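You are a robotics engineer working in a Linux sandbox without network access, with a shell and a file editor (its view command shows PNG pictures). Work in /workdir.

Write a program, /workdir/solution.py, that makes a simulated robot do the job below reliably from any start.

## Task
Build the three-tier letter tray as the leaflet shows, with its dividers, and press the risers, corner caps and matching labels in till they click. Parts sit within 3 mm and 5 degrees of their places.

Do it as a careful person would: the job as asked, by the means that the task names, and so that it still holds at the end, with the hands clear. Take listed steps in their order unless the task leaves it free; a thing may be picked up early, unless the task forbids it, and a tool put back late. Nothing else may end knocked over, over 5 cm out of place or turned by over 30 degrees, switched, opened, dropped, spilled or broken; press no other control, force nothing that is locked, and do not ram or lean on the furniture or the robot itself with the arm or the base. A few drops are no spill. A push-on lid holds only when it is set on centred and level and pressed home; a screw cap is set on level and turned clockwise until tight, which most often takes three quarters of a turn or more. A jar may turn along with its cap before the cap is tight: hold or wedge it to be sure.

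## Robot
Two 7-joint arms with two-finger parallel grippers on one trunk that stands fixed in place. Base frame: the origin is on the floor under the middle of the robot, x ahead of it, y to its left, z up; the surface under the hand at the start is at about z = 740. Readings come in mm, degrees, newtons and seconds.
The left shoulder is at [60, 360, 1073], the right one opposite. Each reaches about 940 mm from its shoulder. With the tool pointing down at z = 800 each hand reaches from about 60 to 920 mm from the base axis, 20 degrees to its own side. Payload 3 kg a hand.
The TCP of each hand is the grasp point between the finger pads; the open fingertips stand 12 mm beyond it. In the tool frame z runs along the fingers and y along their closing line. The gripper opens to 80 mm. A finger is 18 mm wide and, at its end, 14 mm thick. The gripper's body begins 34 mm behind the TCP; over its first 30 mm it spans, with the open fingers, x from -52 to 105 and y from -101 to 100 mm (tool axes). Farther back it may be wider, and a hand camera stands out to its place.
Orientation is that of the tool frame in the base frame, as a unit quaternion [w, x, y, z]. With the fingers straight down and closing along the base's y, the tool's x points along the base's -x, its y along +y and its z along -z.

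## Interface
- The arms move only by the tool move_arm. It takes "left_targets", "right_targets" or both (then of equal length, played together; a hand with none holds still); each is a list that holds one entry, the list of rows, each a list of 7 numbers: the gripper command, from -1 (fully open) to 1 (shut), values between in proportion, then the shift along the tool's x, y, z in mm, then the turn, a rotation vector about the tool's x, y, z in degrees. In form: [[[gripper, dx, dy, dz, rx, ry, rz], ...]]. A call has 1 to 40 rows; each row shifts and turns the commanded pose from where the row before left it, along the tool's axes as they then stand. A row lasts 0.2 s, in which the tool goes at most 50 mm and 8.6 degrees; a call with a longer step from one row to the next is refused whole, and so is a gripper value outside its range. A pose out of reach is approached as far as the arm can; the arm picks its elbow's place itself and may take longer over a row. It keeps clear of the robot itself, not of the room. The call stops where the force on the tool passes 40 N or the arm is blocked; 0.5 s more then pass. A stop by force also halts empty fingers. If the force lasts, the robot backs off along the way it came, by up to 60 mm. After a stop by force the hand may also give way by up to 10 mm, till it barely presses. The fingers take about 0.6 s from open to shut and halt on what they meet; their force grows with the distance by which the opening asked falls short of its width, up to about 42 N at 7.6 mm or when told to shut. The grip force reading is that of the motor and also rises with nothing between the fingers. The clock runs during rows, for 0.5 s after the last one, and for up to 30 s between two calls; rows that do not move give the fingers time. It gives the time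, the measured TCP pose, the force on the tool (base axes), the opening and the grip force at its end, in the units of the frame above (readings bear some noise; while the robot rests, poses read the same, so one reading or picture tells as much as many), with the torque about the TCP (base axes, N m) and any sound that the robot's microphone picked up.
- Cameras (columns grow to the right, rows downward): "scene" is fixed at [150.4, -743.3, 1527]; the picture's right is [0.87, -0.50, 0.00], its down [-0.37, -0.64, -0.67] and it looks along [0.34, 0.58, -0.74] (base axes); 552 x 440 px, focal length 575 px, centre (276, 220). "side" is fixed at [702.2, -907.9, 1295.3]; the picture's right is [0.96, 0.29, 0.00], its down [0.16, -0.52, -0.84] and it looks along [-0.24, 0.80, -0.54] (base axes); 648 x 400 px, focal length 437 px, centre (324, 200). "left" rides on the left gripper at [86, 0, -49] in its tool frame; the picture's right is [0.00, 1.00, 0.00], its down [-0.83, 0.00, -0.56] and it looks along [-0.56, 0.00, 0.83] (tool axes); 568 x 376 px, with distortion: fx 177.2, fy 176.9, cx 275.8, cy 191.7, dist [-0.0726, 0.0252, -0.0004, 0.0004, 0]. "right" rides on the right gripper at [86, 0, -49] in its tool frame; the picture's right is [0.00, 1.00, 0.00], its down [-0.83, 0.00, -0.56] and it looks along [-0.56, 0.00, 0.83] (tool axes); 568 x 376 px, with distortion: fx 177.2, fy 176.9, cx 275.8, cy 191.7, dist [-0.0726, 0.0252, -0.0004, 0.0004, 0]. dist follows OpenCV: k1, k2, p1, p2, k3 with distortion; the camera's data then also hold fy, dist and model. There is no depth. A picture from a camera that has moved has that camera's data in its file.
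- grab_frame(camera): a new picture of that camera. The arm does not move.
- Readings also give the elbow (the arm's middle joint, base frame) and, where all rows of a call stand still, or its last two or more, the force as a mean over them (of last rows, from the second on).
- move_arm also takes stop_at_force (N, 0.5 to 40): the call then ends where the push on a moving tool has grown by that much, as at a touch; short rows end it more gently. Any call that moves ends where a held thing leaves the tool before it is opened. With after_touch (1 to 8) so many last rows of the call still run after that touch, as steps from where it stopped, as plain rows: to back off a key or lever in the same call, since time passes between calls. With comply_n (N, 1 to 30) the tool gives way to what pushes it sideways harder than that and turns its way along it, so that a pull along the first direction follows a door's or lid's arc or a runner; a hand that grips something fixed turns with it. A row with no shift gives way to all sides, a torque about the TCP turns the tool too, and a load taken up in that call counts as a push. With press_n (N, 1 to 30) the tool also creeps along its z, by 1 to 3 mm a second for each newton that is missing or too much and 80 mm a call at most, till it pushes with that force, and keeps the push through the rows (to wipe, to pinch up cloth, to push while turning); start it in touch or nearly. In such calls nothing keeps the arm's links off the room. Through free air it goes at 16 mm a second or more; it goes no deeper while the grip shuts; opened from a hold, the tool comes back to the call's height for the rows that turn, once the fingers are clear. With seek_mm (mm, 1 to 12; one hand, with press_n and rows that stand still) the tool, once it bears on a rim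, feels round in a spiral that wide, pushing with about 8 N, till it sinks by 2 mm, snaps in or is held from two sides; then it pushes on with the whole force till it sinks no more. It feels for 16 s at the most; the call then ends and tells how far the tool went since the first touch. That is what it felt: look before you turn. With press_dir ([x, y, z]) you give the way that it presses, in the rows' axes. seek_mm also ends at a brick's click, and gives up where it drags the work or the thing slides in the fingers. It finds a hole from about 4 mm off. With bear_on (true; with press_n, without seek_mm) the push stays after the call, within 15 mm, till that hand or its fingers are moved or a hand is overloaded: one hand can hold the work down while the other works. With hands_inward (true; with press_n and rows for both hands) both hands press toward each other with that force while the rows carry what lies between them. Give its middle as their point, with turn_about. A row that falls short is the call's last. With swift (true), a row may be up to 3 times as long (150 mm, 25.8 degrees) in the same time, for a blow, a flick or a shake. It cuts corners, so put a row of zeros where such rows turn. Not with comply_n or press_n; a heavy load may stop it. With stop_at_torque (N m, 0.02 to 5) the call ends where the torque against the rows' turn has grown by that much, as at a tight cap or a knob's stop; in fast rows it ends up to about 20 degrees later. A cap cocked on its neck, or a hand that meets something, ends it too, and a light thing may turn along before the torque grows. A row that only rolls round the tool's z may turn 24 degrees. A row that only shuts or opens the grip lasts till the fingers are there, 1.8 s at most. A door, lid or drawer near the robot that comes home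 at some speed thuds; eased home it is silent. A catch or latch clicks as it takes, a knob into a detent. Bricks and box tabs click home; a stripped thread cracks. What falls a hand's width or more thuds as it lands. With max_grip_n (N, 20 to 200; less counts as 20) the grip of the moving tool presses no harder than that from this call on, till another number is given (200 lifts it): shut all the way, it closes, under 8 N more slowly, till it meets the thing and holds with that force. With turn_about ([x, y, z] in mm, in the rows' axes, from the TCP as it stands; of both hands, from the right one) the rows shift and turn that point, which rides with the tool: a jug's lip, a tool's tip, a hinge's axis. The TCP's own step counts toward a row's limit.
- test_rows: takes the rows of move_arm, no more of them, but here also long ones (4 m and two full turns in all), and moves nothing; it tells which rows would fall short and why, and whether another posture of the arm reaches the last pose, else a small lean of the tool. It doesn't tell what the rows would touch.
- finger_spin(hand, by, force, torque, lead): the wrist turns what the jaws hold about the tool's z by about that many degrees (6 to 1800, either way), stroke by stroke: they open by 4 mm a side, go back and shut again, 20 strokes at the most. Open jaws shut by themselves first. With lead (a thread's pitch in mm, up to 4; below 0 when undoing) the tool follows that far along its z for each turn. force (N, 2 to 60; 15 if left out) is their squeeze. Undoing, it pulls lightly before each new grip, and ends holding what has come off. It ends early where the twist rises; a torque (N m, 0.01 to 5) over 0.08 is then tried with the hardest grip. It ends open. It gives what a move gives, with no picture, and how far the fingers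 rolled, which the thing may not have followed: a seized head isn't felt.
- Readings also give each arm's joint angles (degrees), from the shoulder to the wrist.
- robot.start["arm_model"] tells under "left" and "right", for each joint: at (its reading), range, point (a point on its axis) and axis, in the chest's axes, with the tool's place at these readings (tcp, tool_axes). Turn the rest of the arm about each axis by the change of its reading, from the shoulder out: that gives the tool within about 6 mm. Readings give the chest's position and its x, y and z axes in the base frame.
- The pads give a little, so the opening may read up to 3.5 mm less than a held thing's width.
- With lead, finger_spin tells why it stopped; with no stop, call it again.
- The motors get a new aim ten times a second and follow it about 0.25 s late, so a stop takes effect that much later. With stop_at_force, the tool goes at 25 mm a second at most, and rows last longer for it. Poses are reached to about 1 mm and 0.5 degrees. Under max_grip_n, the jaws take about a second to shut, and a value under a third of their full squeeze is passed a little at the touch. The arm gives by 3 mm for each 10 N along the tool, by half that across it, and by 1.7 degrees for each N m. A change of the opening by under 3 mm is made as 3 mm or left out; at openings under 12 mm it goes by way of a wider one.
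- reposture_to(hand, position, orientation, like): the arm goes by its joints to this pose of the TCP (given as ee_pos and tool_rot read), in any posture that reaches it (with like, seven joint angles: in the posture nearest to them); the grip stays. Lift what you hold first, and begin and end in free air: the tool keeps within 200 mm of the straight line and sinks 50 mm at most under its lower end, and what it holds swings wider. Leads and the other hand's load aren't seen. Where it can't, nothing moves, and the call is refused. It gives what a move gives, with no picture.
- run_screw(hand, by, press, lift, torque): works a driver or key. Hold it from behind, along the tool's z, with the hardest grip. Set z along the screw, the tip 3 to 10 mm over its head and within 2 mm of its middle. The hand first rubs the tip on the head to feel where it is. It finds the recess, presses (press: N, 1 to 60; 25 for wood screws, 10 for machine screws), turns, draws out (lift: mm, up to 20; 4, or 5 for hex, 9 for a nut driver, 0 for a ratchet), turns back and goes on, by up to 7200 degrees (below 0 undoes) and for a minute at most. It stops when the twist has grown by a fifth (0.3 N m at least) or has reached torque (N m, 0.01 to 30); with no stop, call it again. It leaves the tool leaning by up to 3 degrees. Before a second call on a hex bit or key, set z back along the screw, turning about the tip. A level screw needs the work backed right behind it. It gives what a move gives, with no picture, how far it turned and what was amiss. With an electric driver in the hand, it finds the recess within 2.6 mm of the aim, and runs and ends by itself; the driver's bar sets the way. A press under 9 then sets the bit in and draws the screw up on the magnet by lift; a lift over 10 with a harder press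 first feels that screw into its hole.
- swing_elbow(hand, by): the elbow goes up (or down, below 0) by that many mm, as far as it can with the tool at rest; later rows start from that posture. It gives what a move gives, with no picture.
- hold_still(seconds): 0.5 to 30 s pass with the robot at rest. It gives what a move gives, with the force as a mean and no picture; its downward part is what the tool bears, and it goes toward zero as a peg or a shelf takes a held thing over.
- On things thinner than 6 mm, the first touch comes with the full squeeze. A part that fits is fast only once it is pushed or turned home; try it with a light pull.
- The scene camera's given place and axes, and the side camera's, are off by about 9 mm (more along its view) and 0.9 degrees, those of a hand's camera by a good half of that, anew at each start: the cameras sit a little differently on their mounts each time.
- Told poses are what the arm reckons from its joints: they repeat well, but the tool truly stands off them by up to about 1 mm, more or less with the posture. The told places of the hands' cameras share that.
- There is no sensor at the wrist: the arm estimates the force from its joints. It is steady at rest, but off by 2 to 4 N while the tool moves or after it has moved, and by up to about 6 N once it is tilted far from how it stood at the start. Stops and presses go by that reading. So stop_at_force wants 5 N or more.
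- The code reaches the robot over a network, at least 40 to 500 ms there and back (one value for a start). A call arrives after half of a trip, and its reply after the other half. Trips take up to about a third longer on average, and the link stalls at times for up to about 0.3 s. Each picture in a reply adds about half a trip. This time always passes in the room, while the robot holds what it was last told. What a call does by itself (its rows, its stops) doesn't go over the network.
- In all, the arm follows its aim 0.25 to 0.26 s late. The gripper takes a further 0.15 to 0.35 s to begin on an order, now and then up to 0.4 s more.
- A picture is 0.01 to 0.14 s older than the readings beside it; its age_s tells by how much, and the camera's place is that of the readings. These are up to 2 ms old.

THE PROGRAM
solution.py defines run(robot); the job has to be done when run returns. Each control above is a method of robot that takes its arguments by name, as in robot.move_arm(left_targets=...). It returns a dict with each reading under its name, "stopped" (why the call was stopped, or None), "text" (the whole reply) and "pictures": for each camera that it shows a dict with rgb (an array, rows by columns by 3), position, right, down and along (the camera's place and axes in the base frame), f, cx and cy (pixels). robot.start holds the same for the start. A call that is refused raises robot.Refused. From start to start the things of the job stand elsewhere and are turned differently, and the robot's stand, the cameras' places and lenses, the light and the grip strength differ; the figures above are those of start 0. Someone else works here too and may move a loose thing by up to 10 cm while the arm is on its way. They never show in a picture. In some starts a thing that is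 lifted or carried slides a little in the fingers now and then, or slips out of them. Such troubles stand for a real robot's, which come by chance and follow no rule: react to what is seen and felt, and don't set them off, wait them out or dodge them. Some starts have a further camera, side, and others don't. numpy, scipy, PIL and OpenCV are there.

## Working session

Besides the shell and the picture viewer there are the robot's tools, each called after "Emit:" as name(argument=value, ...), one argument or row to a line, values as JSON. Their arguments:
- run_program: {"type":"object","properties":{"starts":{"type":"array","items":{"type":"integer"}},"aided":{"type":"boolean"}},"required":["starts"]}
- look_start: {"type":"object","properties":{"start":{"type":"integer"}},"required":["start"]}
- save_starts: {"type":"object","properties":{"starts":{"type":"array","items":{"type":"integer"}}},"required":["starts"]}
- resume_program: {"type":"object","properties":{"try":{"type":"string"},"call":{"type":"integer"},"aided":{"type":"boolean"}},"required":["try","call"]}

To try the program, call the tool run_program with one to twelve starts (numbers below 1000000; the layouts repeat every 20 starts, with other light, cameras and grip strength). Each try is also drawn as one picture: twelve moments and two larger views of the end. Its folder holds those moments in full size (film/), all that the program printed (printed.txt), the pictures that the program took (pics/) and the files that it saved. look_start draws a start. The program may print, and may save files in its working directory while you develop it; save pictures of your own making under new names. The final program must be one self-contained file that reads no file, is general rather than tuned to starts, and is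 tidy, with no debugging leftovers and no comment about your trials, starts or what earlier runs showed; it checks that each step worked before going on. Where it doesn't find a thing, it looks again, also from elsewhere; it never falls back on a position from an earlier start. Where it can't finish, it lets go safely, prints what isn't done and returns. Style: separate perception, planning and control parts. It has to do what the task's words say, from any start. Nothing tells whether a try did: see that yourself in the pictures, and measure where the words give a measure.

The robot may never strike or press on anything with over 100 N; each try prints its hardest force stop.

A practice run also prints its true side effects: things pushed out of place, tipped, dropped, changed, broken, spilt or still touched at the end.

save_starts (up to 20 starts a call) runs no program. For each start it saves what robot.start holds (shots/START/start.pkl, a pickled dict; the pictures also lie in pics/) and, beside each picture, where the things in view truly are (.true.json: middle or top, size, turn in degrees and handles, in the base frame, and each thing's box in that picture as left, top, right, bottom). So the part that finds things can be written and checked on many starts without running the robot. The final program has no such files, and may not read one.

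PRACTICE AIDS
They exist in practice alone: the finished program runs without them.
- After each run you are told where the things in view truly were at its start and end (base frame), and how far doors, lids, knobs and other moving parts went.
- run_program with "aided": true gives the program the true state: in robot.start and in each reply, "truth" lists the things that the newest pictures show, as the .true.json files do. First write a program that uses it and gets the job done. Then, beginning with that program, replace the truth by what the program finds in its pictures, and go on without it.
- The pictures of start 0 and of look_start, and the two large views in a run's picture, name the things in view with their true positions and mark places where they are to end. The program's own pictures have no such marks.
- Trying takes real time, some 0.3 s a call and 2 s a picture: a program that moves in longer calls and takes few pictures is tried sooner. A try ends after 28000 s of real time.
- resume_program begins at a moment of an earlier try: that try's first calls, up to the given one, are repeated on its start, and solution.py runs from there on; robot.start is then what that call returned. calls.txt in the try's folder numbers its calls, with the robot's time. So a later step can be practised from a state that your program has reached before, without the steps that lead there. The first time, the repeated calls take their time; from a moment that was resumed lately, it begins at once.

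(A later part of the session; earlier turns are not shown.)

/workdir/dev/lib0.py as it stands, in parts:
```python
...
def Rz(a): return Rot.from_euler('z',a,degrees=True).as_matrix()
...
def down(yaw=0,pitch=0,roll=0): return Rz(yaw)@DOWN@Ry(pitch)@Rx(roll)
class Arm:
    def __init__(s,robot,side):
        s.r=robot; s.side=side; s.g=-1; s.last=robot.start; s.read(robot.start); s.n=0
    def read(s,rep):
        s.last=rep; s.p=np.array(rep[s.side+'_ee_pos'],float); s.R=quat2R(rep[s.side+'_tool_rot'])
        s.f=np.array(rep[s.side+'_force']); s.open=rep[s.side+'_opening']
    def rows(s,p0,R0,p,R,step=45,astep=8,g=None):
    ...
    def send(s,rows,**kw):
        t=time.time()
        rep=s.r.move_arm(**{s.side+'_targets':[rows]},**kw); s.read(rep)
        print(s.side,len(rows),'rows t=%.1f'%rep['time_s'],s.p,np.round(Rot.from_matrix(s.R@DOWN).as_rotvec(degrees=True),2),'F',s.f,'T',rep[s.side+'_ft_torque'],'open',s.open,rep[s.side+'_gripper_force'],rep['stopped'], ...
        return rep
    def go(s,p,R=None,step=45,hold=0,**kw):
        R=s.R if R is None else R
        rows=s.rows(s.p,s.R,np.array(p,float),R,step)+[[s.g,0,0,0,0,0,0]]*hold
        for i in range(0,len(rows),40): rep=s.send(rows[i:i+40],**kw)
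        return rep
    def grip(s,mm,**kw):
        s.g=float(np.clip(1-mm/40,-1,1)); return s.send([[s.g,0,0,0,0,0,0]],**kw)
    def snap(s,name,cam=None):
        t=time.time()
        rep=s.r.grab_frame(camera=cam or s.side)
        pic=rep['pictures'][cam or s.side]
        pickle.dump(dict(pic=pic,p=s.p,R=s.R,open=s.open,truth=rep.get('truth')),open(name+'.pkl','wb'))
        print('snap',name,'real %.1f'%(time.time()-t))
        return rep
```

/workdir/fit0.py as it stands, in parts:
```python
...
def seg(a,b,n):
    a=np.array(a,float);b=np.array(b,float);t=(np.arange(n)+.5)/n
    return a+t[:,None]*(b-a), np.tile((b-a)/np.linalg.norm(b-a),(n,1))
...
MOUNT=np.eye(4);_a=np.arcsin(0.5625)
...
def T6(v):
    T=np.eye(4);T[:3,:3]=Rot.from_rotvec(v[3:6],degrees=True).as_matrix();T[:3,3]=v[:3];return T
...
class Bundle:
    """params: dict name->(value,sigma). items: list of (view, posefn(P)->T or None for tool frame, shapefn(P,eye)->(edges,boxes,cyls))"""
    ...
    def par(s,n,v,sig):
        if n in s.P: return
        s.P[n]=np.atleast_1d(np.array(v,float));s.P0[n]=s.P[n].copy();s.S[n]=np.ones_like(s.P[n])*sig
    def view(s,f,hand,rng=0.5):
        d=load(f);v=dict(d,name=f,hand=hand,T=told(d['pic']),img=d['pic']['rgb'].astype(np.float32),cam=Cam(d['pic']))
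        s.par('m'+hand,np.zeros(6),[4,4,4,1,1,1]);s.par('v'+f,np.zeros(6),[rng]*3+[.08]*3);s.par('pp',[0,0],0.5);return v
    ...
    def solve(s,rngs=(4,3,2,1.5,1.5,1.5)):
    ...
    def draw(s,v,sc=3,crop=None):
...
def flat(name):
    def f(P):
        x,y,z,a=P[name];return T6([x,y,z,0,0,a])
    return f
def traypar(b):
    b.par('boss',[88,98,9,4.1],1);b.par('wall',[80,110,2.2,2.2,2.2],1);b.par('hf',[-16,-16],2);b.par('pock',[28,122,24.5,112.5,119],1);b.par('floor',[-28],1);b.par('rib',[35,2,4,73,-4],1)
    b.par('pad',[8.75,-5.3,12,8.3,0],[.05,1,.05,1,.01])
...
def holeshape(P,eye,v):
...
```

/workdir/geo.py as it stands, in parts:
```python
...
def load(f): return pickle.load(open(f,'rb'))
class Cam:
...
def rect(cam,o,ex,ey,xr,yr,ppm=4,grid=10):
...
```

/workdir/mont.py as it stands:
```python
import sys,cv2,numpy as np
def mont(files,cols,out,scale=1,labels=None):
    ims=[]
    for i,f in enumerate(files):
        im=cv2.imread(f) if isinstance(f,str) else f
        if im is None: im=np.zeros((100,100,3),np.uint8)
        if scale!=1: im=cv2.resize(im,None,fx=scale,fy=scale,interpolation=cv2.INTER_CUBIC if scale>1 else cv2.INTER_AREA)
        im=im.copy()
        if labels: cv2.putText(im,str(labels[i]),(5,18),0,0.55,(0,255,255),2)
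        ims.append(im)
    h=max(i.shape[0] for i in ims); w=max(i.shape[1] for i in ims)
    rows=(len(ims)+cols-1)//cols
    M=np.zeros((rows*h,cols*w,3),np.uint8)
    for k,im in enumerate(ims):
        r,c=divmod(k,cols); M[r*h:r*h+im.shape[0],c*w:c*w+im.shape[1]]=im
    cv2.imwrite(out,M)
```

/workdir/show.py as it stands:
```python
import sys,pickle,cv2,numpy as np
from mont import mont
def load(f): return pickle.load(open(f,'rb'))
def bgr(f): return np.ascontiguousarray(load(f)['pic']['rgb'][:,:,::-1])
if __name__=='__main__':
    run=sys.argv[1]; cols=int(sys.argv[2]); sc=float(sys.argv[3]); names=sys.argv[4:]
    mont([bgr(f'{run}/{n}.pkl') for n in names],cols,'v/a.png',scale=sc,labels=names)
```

View /workdir/v/a.png

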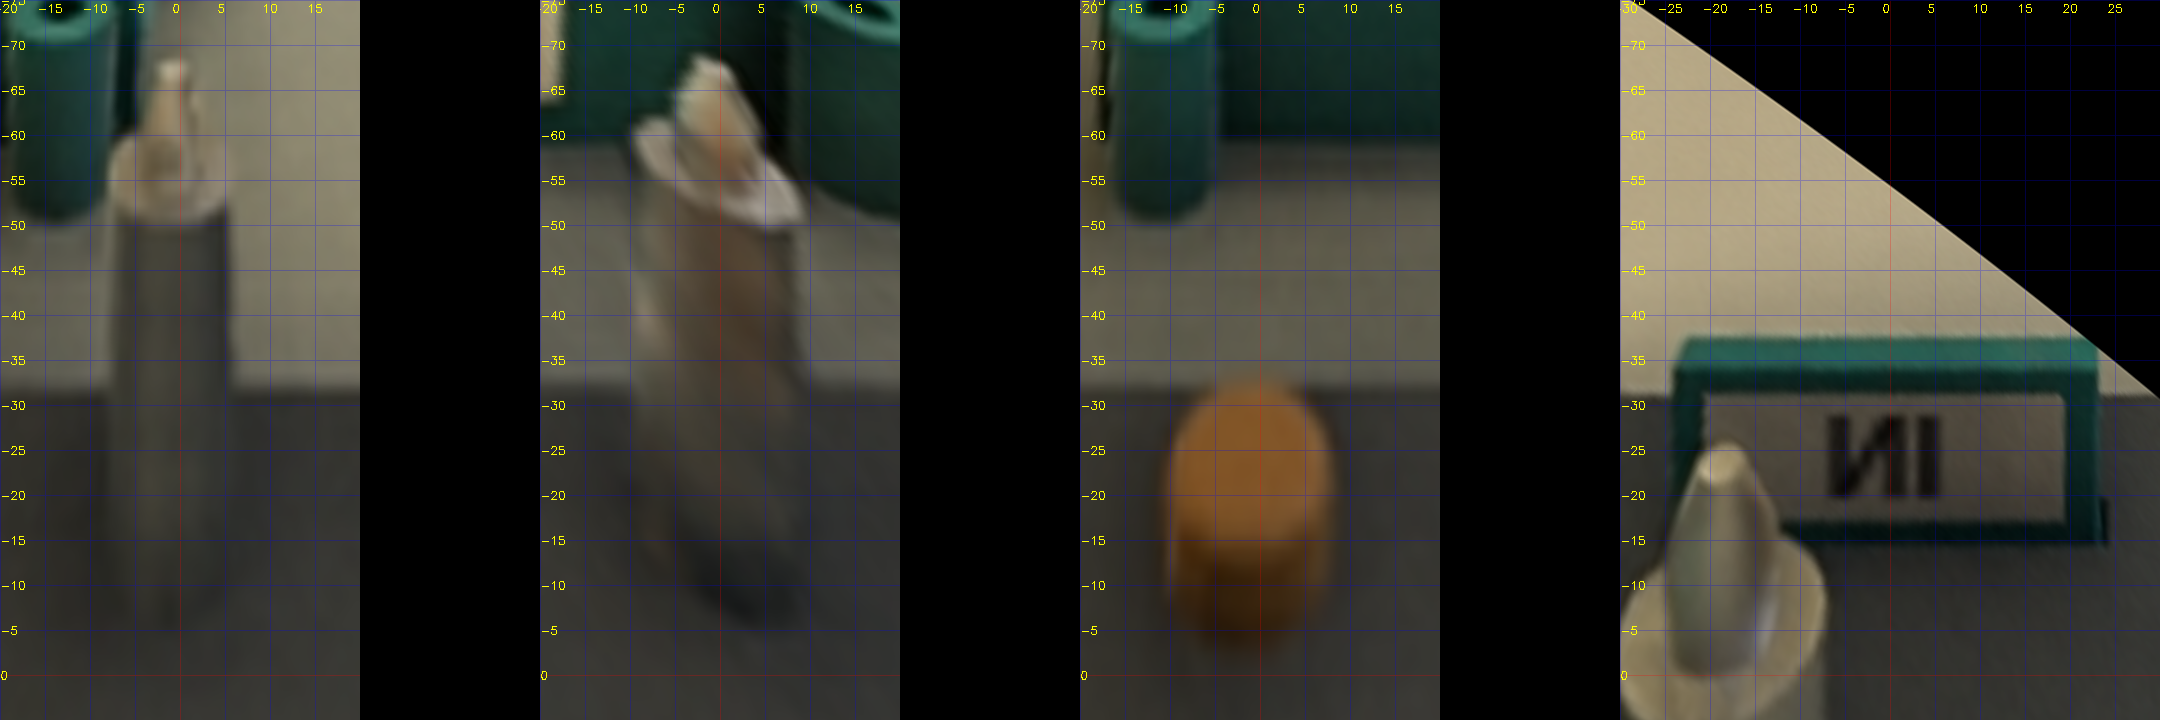

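View /workdir/v/b.png

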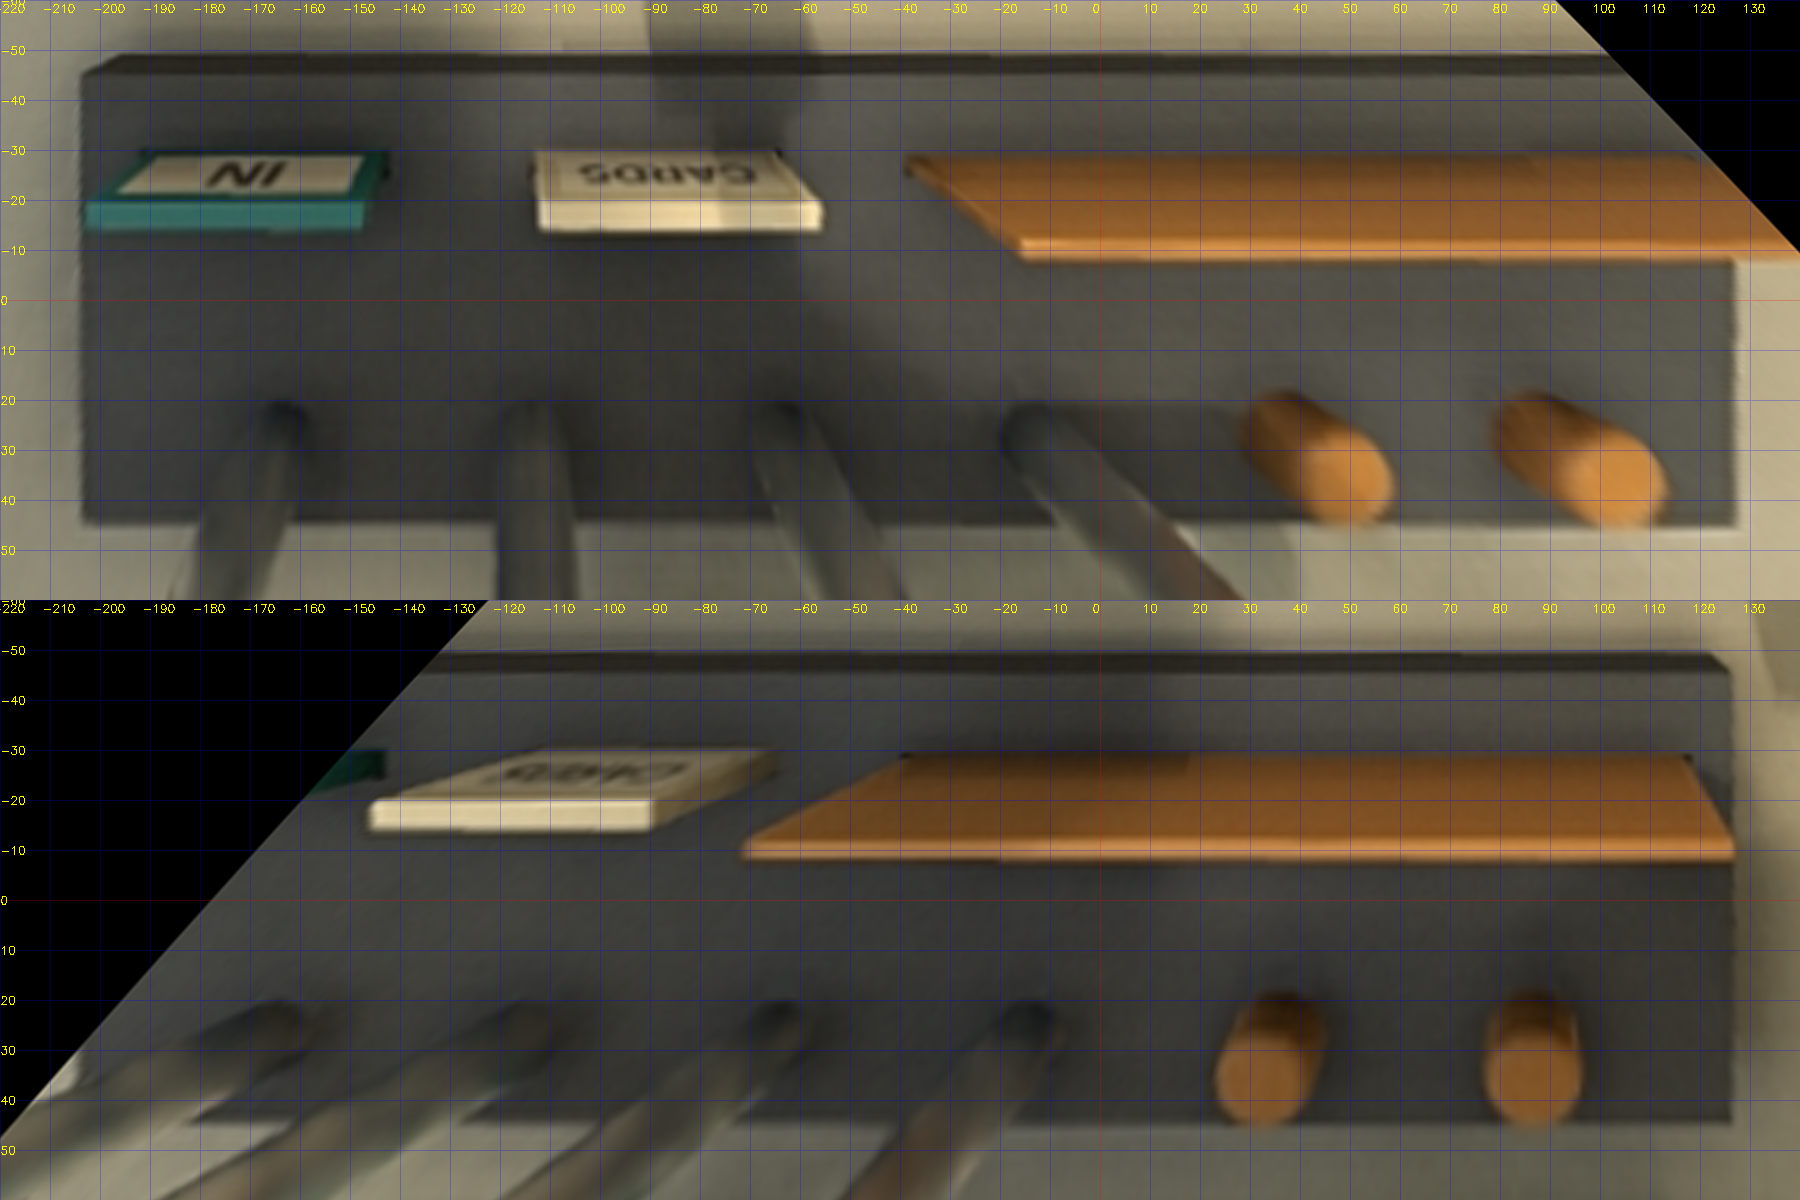

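```bash
cd /workdir
python3 - <<'E'
s=open('/workdir/dev/lib0.py').read()
s=s.replace("s.read(robot.start); s.n=0","s.read(robot.start); s.cp=s.p.copy(); s.cR=s.R.copy()")
s=s.replace("""rep=s.r.move_arm(**{s.side+'_targets':[rows]},**kw); s.read(rep)
""","""rep=s.r.move_arm(**{s.side+'_targets':[rows]},**kw); s.read(rep)
        for r in rows:
            s.cp=s.cp+s.cR@np.array(r[1:4]); s.cR=s.cR@Rot.from_rotvec(r[4:7],degrees=True).as_matrix()
        if rep['stopped'] or 'press_n' in kw: s.cp=s.p.copy()
        extra=[l for l in rep['text'].split('\\n') if not l.startswith(('left_','right_','time_s','chest','left joints','right joints','truth'))]
""")
s=s.replace("rep['stopped'],[ (k,v) for k,v in rep.items() if 'sound' in k],'real %.1f'%(time.time()-t))","extra)")
s=s.replace("R=s.R if R is None else R\n        rows=s.rows(s.p,s.R,","R=s.cR if R is None else R\n        rows=s.rows(s.cp,s.cR,")
s=s.replace("        print('snap',name,'real %.1f'%(time.time()-t))\n","")
s+='''    def up(s,d,**kw): return s.go(s.cp+[0,0,d],**kw)
    def sync(s): s.send([[s.g,0,0,0,0,0,0]]*2); s.cp=s.p.copy(); s.cR=s.R.copy()
    def fine(s,p,R=None,h=6):
        p=np.array(p,float); aim=p.copy()
        for i in range(3):
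            s.go(aim+[0,0,h],R); s.go(aim,step=1.5,hold=2); e=p-s.p
            if np.linalg.norm(e[:2])<0.3: break
            aim+=e*0.8
'''
open('/workdir/dev/lib0.py','w').write(s)
E
cat > dev/e3.py <<'E'
def run(robot):
    L=Arm(robot,'left'); Rr=Arm(robot,'right')
    # ribs and pocket from close
    Rr.go([451,-414,880],down(0))
    T=lambda x,y: np.array([451.5,-419,0])+Rz(-173)@np.array([x,y,0])
    k=0
    for (x,y,yaw,z) in [(5,-30,7,765),(5,38,7,765),(-10,4,7,800),(-5,-30,187,765),(-5,38,187,765),(10,4,187,800),(0,-45,-83,775)]:
        Rr.go(T(x,y)+[0,0,830],down(yaw if abs(yaw-187)>1 or k>3 else 97)); Rr.go(T(x,y)+[0,0,830],down(yaw)) if yaw!=-83 else None
        if yaw==-83: break
        Rr.go(T(x,y)+[0,0,z],hold=2); Rr.snap('c%d'%k); k+=1; Rr.go(T(x,y)+[0,0,830])
    Rr.go([451,-414,900],down(90)); Rr.go([451,-414,950],down(0))
    def show(n):
        L.go([L.cp[0],L.cp[1],900]); L.go([450,120,980],down(0),hold=2); L.snap(n+'_own')
        Rr.go([450,-60,905],down(90,-45)) if 0 else None
    # viewer: right camera looks along +y
    Rv=down(90,-56)
    def viewer(d,z): Rr.go(np.array([450,120-d,z])-Rv@np.array([86,0,-48.3]),Rv,hold=2)
    def pick(p,o,yaw=0):
        L.go([p[0],p[1],880],down(yaw)); L.grip(o); L.go([p[0],p[1],p[2]+30],hold=2); L.snap('h%d_%d'%(p[0],p[2])); L.fine(p); L.grip(0); L.up(15,step=3); L.up(60)
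    def back(p,yaw=0):
        L.go([p[0],p[1],900],down(yaw)); L.go([p[0],p[1],p[2]+25]); L.fine([p[0],p[1],p[2]+10]); L.go([p[0],p[1],p[2]-1],step=2,stop_at_force=10); L.grip(30); L.up(80); L.sync()
    for n,p,o in [('riser',(525,123,785),30),('cap',(625,123,768),32),('div',(578,177,782),20),('label',(451,177,776),20)]:
        pick(p,o); show(n)
        viewer(150,950); Rr.snap(n+'_side'); 
        L.go([450,120,980],down(-90),hold=2); Rr.snap(n+'_side2'); L.go([450,120,980],down(0))
        viewer(300,1000)
        back(p)
E
cat dev/lib0.py dev/e3.py > solution.py
```

```text
(no output)
```

Emit:
run_program(
  starts=[0],
)

```text
start 0: the program ran to its end; ended at 254 s after 156 calls; force stops 0; side effects: none; picture: runs/005_start0/film.png
truly, at the start (base frame, mm): teal letter tray middle [540.0, -30.0, 756.0], turned -90.0 degrees; orange letter tray middle [617.0, 400.0, 755.0], turned 33.0 degrees; cream letter tray middle [451.0, -414.0, 755.0], turned -173.0 degrees; tray divider middle [578.0, 177.0, 765.0], turned 0.0 degrees; tray divider middle [578.0, -237.0, 765.0], turned 0.0 degrees; aluminium riser middle [375.0, 123.0, 777.0], turned -90.0 degrees; aluminium riser middle [375.0, -183.0, 777.0], turned -90.0 degrees; aluminium riser middle [425.0, 123.0, 777.0], turned -90.0 degrees; aluminium riser middle [425.0, -183.0, 777.0], turned -90.0 degrees; teal label tab middle [372.0, 177.0, 760.0], turned 0.0 degrees; aluminium riser middle [475.0, 123.0, 777.0], turned -90.0 degrees; aluminium riser middle [475.0, -183.0, 777.0], turned -90.0 degrees; aluminium riser middle [525.0, 123.0, 777.0], turned -90.0 degrees; aluminium riser middle [525.0, -183.0, 777.0], turned -90.0 degrees; orange label tab middle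 [372.0, -237.0, 760.0], turned 0.0 degrees; corner cap middle [575.0, 123.0, 756.0], turned -90.0 degrees
truly, at the end (base frame, mm): teal letter tray middle [540.0, -30.0, 756.0], turned -90.0 degrees; orange letter tray middle [617.0, 400.0, 755.0], turned 33.0 degrees; cream letter tray middle [451.0, -414.0, 755.0], turned -173.0 degrees; tray divider middle [578.0, 179.0, 765.0], turned 0.0 degrees; tray divider middle [578.0, -237.0, 765.0], turned 0.0 degrees; aluminium riser middle [375.0, 123.0, 777.0], turned -90.0 degrees; aluminium riser middle [375.0, -183.0, 777.0], turned -90.0 degrees; aluminium riser middle [425.0, 123.0, 777.0], turned -90.0 degrees; aluminium riser middle [425.0, -183.0, 777.0], turned -90.0 degrees; teal label tab middle [372.0, 177.0, 760.0], turned 0.0 degrees; aluminium riser middle [475.0, 123.0, 777.0], turned -90.0 degrees; aluminium riser middle [475.0, -183.0, 777.0], turned -90.0 degrees; aluminium riser middle [525.0, 122.0, 777.0], turned -90.0 degrees; aluminium riser middle [525.0, -183.0, 777.0], turned -90.0 degrees; orange label tab middle [372.0, -237.0, 760.0], turned 0.0 degrees; corner cap middle [575.0, 123.0, 756.0], turned -90.0 degrees
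left 4 rows t=213.7 [451.1 177.5 806.2] [0.   0.11 0.23] F [-0.3  1.5  0.7] T [-0.28, -0.03, 0.13] open 20.3 0.1 []
left 1 rows t=215.4 [451.1 177.1 783. ] [0.   0.11 0.23] F [-0.4  2.4  1.7] T [-0.31, -0.05, 0.0] open 20.3 0.0 []
left 6 rows t=217.5 [451.  177.  776.6] [0.   0.11 0.23] F [ 0.7 -0.5  0.7] T [0.06, -0.15, 0.0] open 20.3 0.1 []
left 1 rows t=219.3 [451.  177.  776.7] [0.   0.11 0.23] F [ 0.6 -0.5  0.7] T [0.05, -0.15, 0.01] open 4.1 42.1 []
left 5 rows t=221.2 [450.8 177.2 790.7] [0.   0.11 0.23] F [ 0.6 -0.6 -3.3] T [-0.05, -0.04, -0.01] open 4.1 41.8 []
left 2 rows t=222.5 [450.6 177.2 850.5] [0.   0.11 0.23] F [ 1.   0.9 -0.2] T [-0.22, 0.04, 0.08] open 4.1 42.1 []
left 2 rows t=223.8 [450.6 177.5 900.2] [0.   0.11 0.23] F [ 0.9  1.2 -1.9] T [-0.17, 0.1, 0.0] open 4.1 41.6 []
left 5 rows t=225.8 [449.7 119.8 980.3] [0.   0.11 0.23] F [ 0.9  1.  -0.7] T [-0.29, 0.04, 0.01] open 4.1 42.0 []
right 6 rows t=228.4 [ 375.1 -720.1  913.4] [ -40.94  -33.54 -122.4 ] F [-0.4 -1.1 -0.7] T [0.21, -0.16, -0.13] open 80.0 0.0 []
left 14 rows t=232.9 [449.8 119.9 980.2] [ -0.    -0.   -90.16] F [ 0.1  0.4 -1.2] T [-0.29, -0.12, 0.06] open 4.1 41.9 []
left 12 rows t=236.9 [449.9 119.9 980. ] [ 0.23 -0.23 -0.11] F [ 1.2 -1.1 -0.5] T [-0.07, -0.1, 0.05] open 4.1 41.8 []
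right 6 rows t=239.0 [ 442.2 -603.   997.8] [ -40.94  -33.54 -122.4 ] F [-0.5 -0.4  0.1] T [0.31, -0.2, -0.08] open 80.0 0.0 []
left 3 rows t=240.6 [450.3 176.5 900.1] [0.11 0.   0.11] F [-1.3 -0.9 -0.7] T [-0.14, -0.06, 0.1] open 4.1 42.1 []
left 3 rows t=242.2 [450.4 177.3 800.7] [0.11 0.   0.11] F [-0.7  1.4  0.6] T [-0.32, -0.14, 0.26] open 4.1 41.6 []
left 1 rows t=243.3 [450.4 177.  792.4] [0.11 0.   0.11] F [-0.4  0.6 -0.9] T [-0.43, -0.23, 0.18] open 4.1 42.3 []
left 6 rows t=245.5 [450.9 177.2 786.6] [0.11 0.11 0.11] F [1.7 0.5 0.3] T [-0.2, 0.02, 0.19] open 4.1 42.3 []
left 6 rows t=247.8 [451.1 177.2 776.6] [0.11 0.11 0.11] F [ 0.1 -0.6  1.2] T [-0.29, -0.03, 0.04] open 4.1 41.9 ["stopped in row 6 (left hand): the force on the tool changed by as much as was asked; the commanded pose now lies on the row's line, as far along as the tool got"]
left 1 rows t=249.3 [451.1 177.3 776.6] [0.11 0.11 0.11] F [ 0.2 -0.4  0.8] T [-0.29, -0.02, 0.03] open 29.9 0.1 []
left 2 rows t=251.4 [451.4 176.5 856.5] [0.11 0.11 0.11] F [ 0.3  0.4 -0.5] T [-0.08, 0.05, 0.14] open 29.9 0.1 []
left 2 rows t=253.6 [450.4 177.1 856.5] [0.11 0.11 0.11] F [ 0.8 -0.5  0.4] T [0.01, 0.06, 0.04] open 29.9 0.0 []
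```

```bash
cd /workdir; grep -n "^right" runs/005_start0/printed.txt | cut -c1-75,120-420 | head -36; grep -n "^left" runs/005_start0/printed.txt | grep -E "stopped|sound|short" | cut -c1-250
```

```text
1:right 6 rows t=2.0 [ 450.4 -414.   880.3] [0.11 0.11 0.11] F [-0.2 -0.4  ]
2:right 2 rows t=3.3 [ 442.4 -389.6  830.7] [0.   0.23 7.  ] F [-0.7 -1.2 -
3:right 1 rows t=4.4 [ 442.5 -389.8  830.8] [0.   0.23 6.88] F [-0.4 -1.3 -
4:right 4 rows t=6.2 [ 442.1 -389.8  765.1] [0.   0.23 6.88] F [-0.8 -1.5 -
5:right 2 rows t=8.1 [ 442.9 -390.5  830. ] [ 0.   -0.11  7.  ] F [-0.9 -0. []
6:right 2 rows t=9.4 [ 450.4 -457.4  830.3] [ 0.23 -0.11  7.11] F [-1.2  0.0 []
7:right 1 rows t=10.6 [ 450.4 -457.   830.3] [ 0.   -0.11  7.  ] F [-1.1 -0.2 []
8:right 4 rows t=12.3 [ 450.8 -457.2  765.8] [ 0.   -0.11  7.  ] F [-1.4 -1[]
9:right 2 rows t=14.2 [ 450.8 -457.3  830.5] [ 0.   -0.11  7.  ] F [ 0.9 -0 []
10:right 1 rows t=15.4 [ 461.  -421.6  830.4] [-0.11  0.    6.88] F [-2.  -0 []
11:right 1 rows t=16.5 [ 461.2 -421.7  830.7] [ 0.   -0.11  7.  ] F [-1.3 -.0 []
12:right 3 rows t=18.0 [ 461.2 -421.6  800.1] [ 0.   -0.11  7.  ] F [-0.7 -.0 []
13:right 1 rows t=19.8 [ 461.5 -421.8  830.3] [ 0.   -0.11  7.  ] F [-0.3 -.1 []
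14:right 12 rows t=23.1 [ 452.8 -388.4  830.5] [-0.13  0.13 96.97] F [-0.2 0.0 []
15:right 12 rows t=26.5 [ 452.7 -388.6  830.4] [ 3.5000e-01  1.7000e-01 -1. -0.1] open 80.0 0.0 []
16:right 4 rows t=28.2 [ 452.1 -388.5  765.5] [  -0.     -0.   -173.12] F [0.0 0.0 []
17:right 2 rows t=30.0 [ 452.3 -388.3  829.9] [  -0.     -0.   -173.12] F [80.0 0.0 []
18:right 2 rows t=31.3 [ 460.5 -456.1  830. ] [-1.70e-01  3.50e-01 -1.73e+0] open 80.0 0.0 []
19:right 1 rows t=32.5 [ 460.3 -455.8  830.2] [  -0.     -0.   -173.12] F [ 80.0 0.1 []
20:right 4 rows t=34.2 [ 461.  -456.1  765.9] [  -0.     -0.   -173.12] F [80.0 0.0 []
21:right 2 rows t=36.1 [ 460.3 -455.9  829.8] [  -0.     -0.   -173.12] F [ 80.0 0.1 []
22:right 1 rows t=37.2 [ 441.3 -424.7  829.7] [-0.0000e+00 -1.7000e-01 -1.7-0.03] open 80.0 0.2 []
23:right 1 rows t=38.4 [ 441.4 -424.8  829.8] [  -0.     -0.   -173.12] F [80.0 0.1 []
24:right 3 rows t=39.8 [ 441.1 -424.5  799.9] [  -0.     -0.   -173.12] F [0.0 0.1 []
25:right 1 rows t=41.6 [ 441.2 -423.8  830. ] [-0.0000e+00  1.7000e-01 -1.70.12] open 80.0 0.1 []
26:right 12 rows t=45.0 [ 445.5 -384.9  830.9] [  -0.      0.13 -101.61] F 80.0 0.1 ['right hand out of reach, approached as far as the arm can: row 10 (row 10: joint 7 at its end (1 is at the shoulder); short by 2.0 mm and 4.0 degrees)']
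27:right 22 rows t=46.1 [ 445.6 -384.9  830.9] [  -0.      0.13 -101.61] F 80.0 0.1 ['right hand out of reach, approached as far as the arm can: row 1 (row 1: joint 7 at its end (1 is at the shoulder); short by 4.0 mm and 8.0 degrees)']
28:right 12 rows t=49.4 [ 444.9 -385.5  881. ] [  0.     0.   167.83] F [-0.0 0.0 []
43:right 15 rows t=76.3 [ 375.6 -719.7  913.9] [ -41.08  -33.39 -122.24] F 0.0 0.1 ['right hand out of reach, approached as far as the arm can: row 10 (row 10: joint 7 at its end (1 is at the shoulder); short by 21.0 mm and 5.0 degrees)']
46:right 6 rows t=86.8 [ 442.5 -602.6  997.7] [ -40.94  -33.54 -122.4 ] F [80.0 0.0 []
71:right 6 rows t=129.1 [ 375.4 -720.1  913.4] [ -40.94  -33.54 -122.4 ] F  80.0 0.0 []
74:right 6 rows t=139.6 [ 442.1 -603.   997.6] [ -40.95  -33.4  -122.42] F  80.0 0.1 []
101:right 6 rows t=185.4 [ 375.2 -719.6  913.6] [ -40.94  -33.54 -122.4 ] F 80.0 0.1 []
104:right 6 rows t=196.0 [ 442.1 -603.1  997.7] [ -40.95  -33.4  -122.42] F 80.0 0.0 []
123:right 6 rows t=228.4 [ 375.1 -720.1  913.4] [ -40.94  -33.54 -122.4 ] Fn 80.0 0.0 []
126:right 6 rows t=239.0 [ 442.2 -603.   997.8] [ -40.94  -33.54 -122.4 ] F 80.0 0.0 []
131:left 6 rows t=247.8 [451.1 177.2 776.6] [0.11 0.11 0.11] F [ 0.1 -0.6  1.2] T [-0.29, -0.03, 0.04] open 4.1 41.9 ["stopped in row 6 (left hand): the force on the tool changed by as much as was asked; the commanded pose now lies on the row's line,
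```

```bash
cd /workdir
python3 -c "
from show import *
r='runs/005_start0/'
mont([bgr(r+n+'_own.pkl')[120:376,180:380].copy() for n in ('riser','cap','div','label')],4,'v/a.png',scale=2.5)
mont([bgr(r+n+'.pkl') for n in ('c0','c4')],2,'v/b.png',scale=1.5)"
```

```text
(no output)
```

View /workdir/v/a.png

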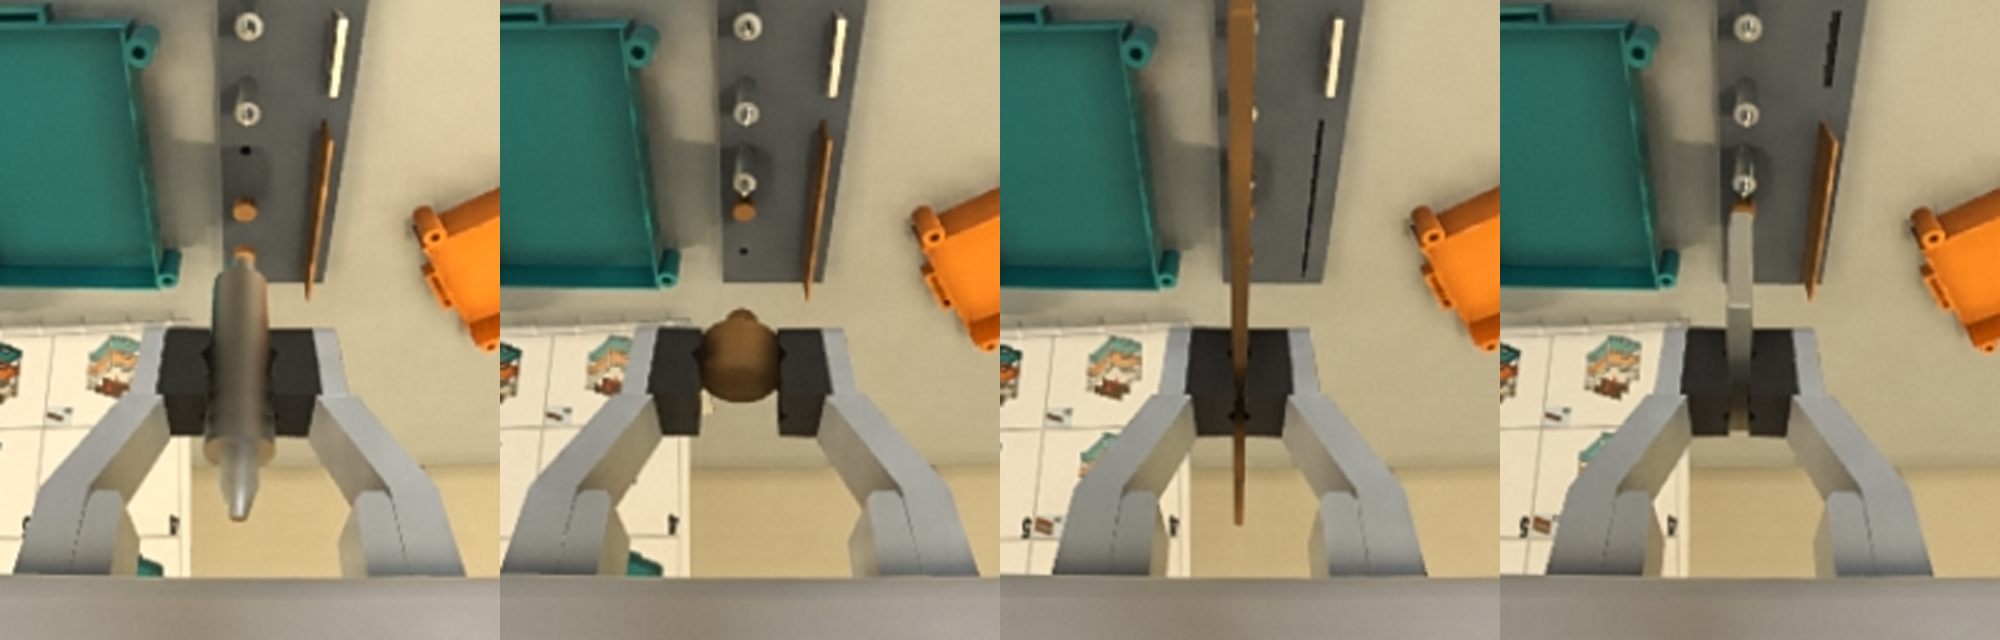

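View /workdir/v/b.png

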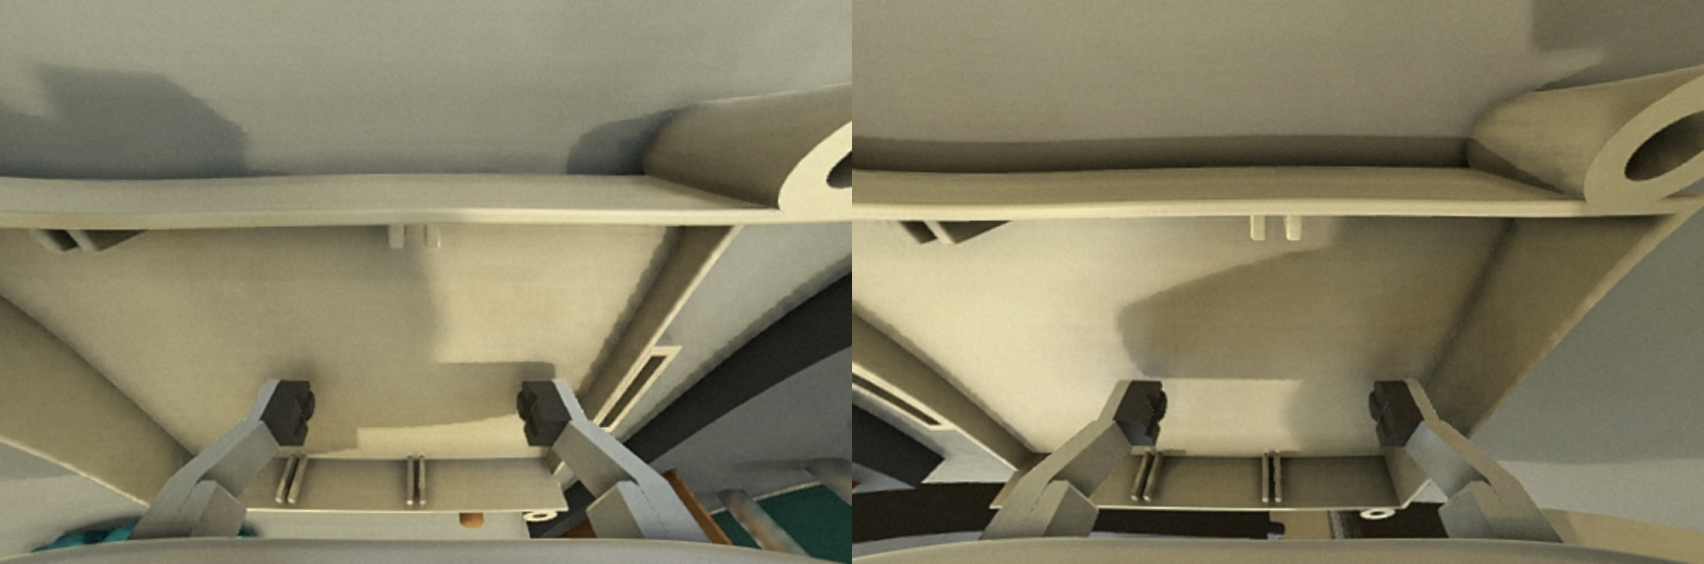

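```bash
cd /workdir; grep -n "^left" runs/005_start0/printed.txt | awk '{print $NF, $(NF-1), $(NF-2)}' | cut -d' ' -f2- | awk '$1>30{print $2}' | uniq -c; cat > t5.py <<'E'
from fit0 import *; from mont import mont
b=Bundle();traypar(b);P0=load('P0.pkl')
b.S['boss']=np.array([.01,.01,.1,.1]);b.P['pock']=P0['pock'].copy();b.P0['pock']=P0['pock'].copy();b.S['pp']=np.array([.01,.01])
b.par('cream',P0['cream'],[2,2,.5,.5]);b.par('pp',[-.5,-.5],.01);b.P['pp']=np.array([-.5,-.5]);b.P0['pp']=b.P['pp'].copy();b.S['pp']=np.array([.01,.01])
b.P['pad']=P0['pad'].copy();b.P0['pad']=b.P['pad'].copy();b.S['pad']*=.01
b.par('rb',[-30,38.5,2.1,4.5,73,-4],1);b.par('w',[78.3,80.7],1)
def ribs(P,eye,v):
    E,B,C=holeshape(P,eye,v);y1,y2,ri,ro,rx,rz=P['rb'];wi,wo=P['w'];B=B[:2]
    for s in (-1,1):
        B.append(([min(s*wi,s*wo),-110,-30],[max(s*wi,s*wo),110,0]))
        if s*eye[0]>0 and eye[2]<80: E+=[seg([s*wi,-88,0],[s*wi,88,0],60),seg([s*wo,-88,0],[s*wo,88,0],60)]
        for yc in (y1,y2):
            for u in (-1,1):
                ya,yb=sorted([yc+u*ri,yc+u*ro]);B.append(([min(s*rx,s*wi),ya,-30],[max(s*rx,s*wi),yb,rz]))
                if np.linalg.norm(eye-[s*76,yc,0])<105:
                    for y in (ya,yb): E+=[seg([s*(rx+.5),y,rz],[s*(wi-.5),y,rz],6)]
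                    E+=[seg([s*rx,ya+.5,rz],[s*rx,yb-.5,rz],3)]
    return E,B,C
V={}
for r,ns in (('runs/003_start0/','b0 b1 b2 b3'),('runs/005_start0/','c0 c1 c2 c3 c4 c5')):
  for n in ns.split():
    V[n]=v=b.view(r+n+'.pkl','R');b.items.append((v,None,pads));b.items.append((v,flat('cream'),holeshape))
b.P['mR']=P0['mR'].copy()
b.solve((4,3,2,1.5))
b.items=[(v,p,ribs if s is holeshape else s) for v,p,s in b.items]
b.solve((3,3,2,1.5,1.5,1.5))
for n in b.P:
    if n[0]=='v' or n in 'boss rb w mR cream pock hf'.split(): print(n[-12:],b.P[n],b.sd[n] if n[0]!='v' else '')
mont([b.draw(V['c0'],7,(230,120,330,190)),b.draw(V['c4'],7,(230,120,330,190)),b.draw(V['b2'],7,(350,110,450,180)),b.draw(V['c4'],7,(230,285,330,355))],2,'v/a.png')
E
python3 t5.py
```

```text
     14 13.0
     16 16.8
     12 2.3
     11 4.1
      1 the
rng 4 n 2205 med 0.115
rng 3 n 2190 med 0.106
rng 2 n 2190 med 0.103
rng 1.5 n 2190 med 0.102
rng 3 n 3250 med 0.149
rng 3 n 3261 med 0.142
rng 2 n 3271 med 0.14
rng 1.5 n 3277 med 0.136
rng 1.5 n 3275 med 0.134
rng 1.5 n 3275 med 0.134
boss [88.   98.    9.01  4.1 ] [0.01 0.01 0.02 0.02]
hf [-16.   -16.18] [2.   0.04]
pock [ 28.   122.    24.37 112.84 118.43] [1.   1.   0.05 0.06 0.06]
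cream [ 451.45 -418.16  769.72 -172.8 ] [0.16 0.17 0.16 0.06]
rb [-30.12  37.33   2.17   4.66  72.45  -3.2 ] [0.09 0.08 0.02 0.03 0.06 0.11]
w [78.2  81.02] [0.03 0.03]
mR [-0.4  -3.45 -1.83 -0.36 -0.19  0.04] [0.13 0.05 0.04 0.03 0.05 0.04]
tart0/b0.pkl [-0.01  0.31  0.12  0.03  0.03  0.  ] 
tart0/b1.pkl [ 0.01  0.06  0.12 -0.01 -0.01  0.02] 
tart0/b2.pkl [ 0.24  0.44  0.24 -0.02  0.08  0.08] 
tart0/b3.pkl [-0.02  0.24  0.31 -0.   -0.08 -0.08] 
tart0/c0.pkl [ 0.11  0.39  0.42  0.1   0.03 -0.01] 
tart0/c1.pkl [-0.2   0.33  0.33  0.07  0.04  0.05] 
tart0/c2.pkl [0.2  0.24 0.18 0.04 0.04 0.04] 
tart0/c3.pkl [ 0.15  0.48  0.34 -0.1  -0.06 -0.01] 
tart0/c4.pkl [-0.02  0.49  0.27 -0.02  0.07 -0.02] 
tart0/c5.pkl [ 0.1   0.4   0.07 -0.08 -0.05 -0.03] 
```

View /workdir/v/a.png

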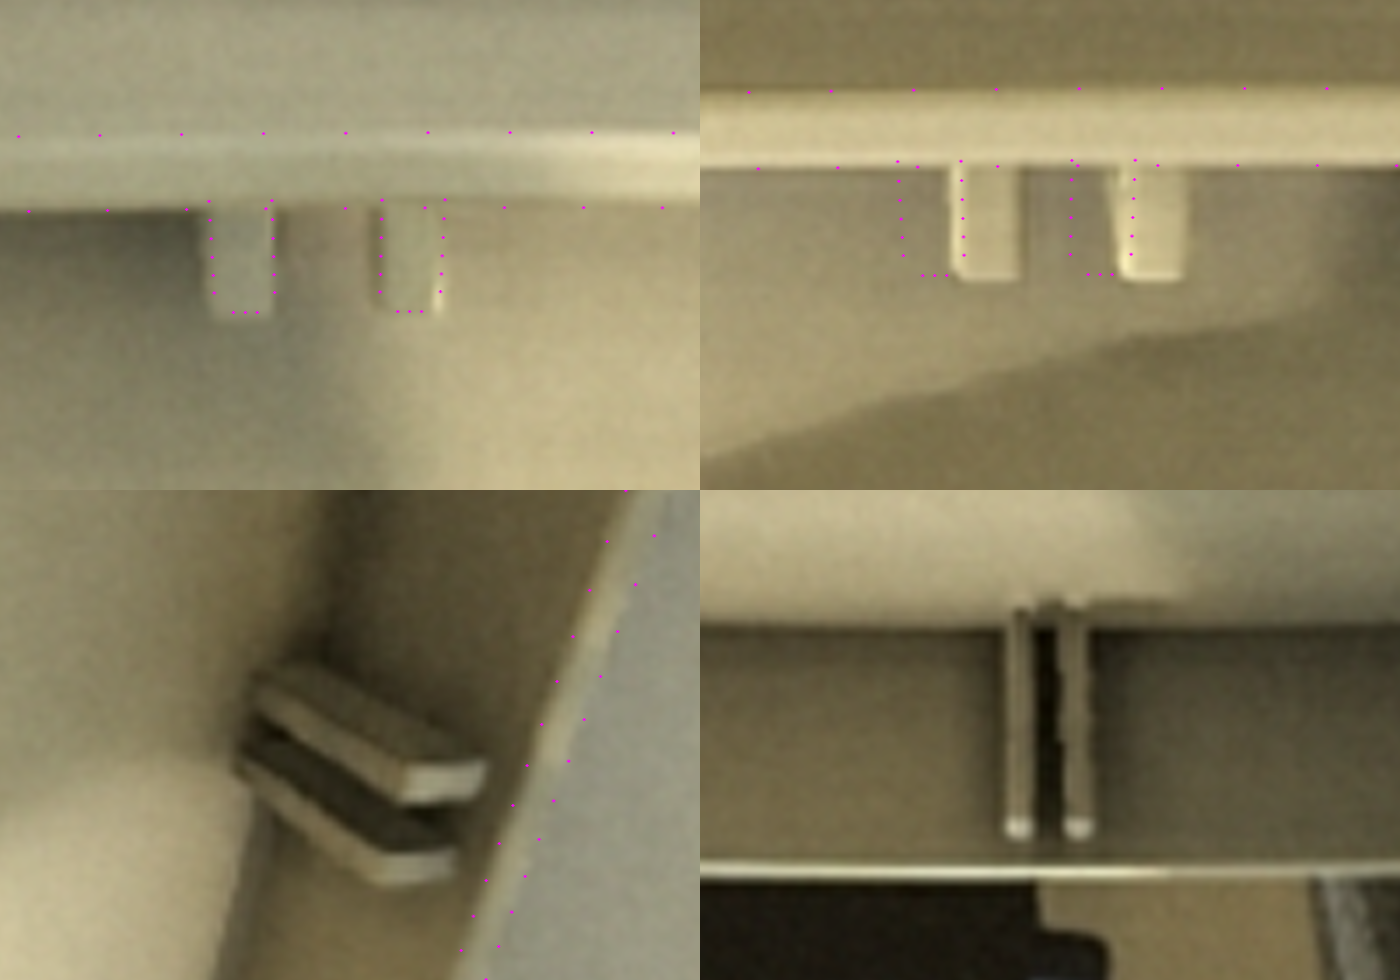

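```bash
cd /workdir; sed -i 's/\[-30,38.5,2.1,4.5,73,-4\]/[-30,39.8,2.1,4.5,72.3,-3.5]/; s/b.solve((3,3,2,1.5,1.5,1.5))/b.solve((2,2,1.5,1.5,1.5))/' t5.py; python3 t5.py | grep -E "^(rb|w|boss|pock)"
cat > t6.py <<'E'
from fit0 import *; from mont import mont
# corners of the pads and other finger edges from the opening series
P=load('P0.pkl');r='runs/004_start0/'
ims=[]
for o in (80,20):
    d=load(r+'f%d.pkl'%o);c=Cam(d['pic']);M=MOUNT@T6(P['mL']);c.R=M[:3,:3];c.p=M[:3,3];c.cx-=.5;c.cy-=.5
    ims.append(rect(c,[9.3,o/2,0],[0,1,0],[0,0,-1],(-8,32),(-18,38),13,5))
d=load('runs/005_start0/riser_own.pkl');c=Cam(d['pic']);c.R=M[:3,:3];c.p=M[:3,3];c.cx-=.5;c.cy-=.5
ims.append(rect(c,[0,0,0],[0,1,0],[0,0,-1],(-15,15),(-45,30),9.7,5))
d=load('runs/005_start0/cap_own.pkl');c=Cam(d['pic']);c.R=M[:3,:3];c.p=M[:3,3];c.cx-=.5;c.cy-=.5
ims.append(rect(c,[0,0,0],[0,1,0],[0,0,-1],(-15,15),(-45,30),9.7,5))
cv2.imwrite('v/a.png',np.hstack([i[:720] for i in ims]))
E
python3 t6.py
```

```text
boss [88.   98.    9.01  4.1 ] [0.01 0.01 0.02 0.02]
pock [ 28.   122.    24.37 112.84 118.42] [1.   1.   0.06 0.06 0.06]
rb [-30.08  39.69   2.06   4.65  72.27  -2.98] [0.08 0.07 0.02 0.02 0.05 0.1 ]
w [78.21 81.03] [0.03 0.03]
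```

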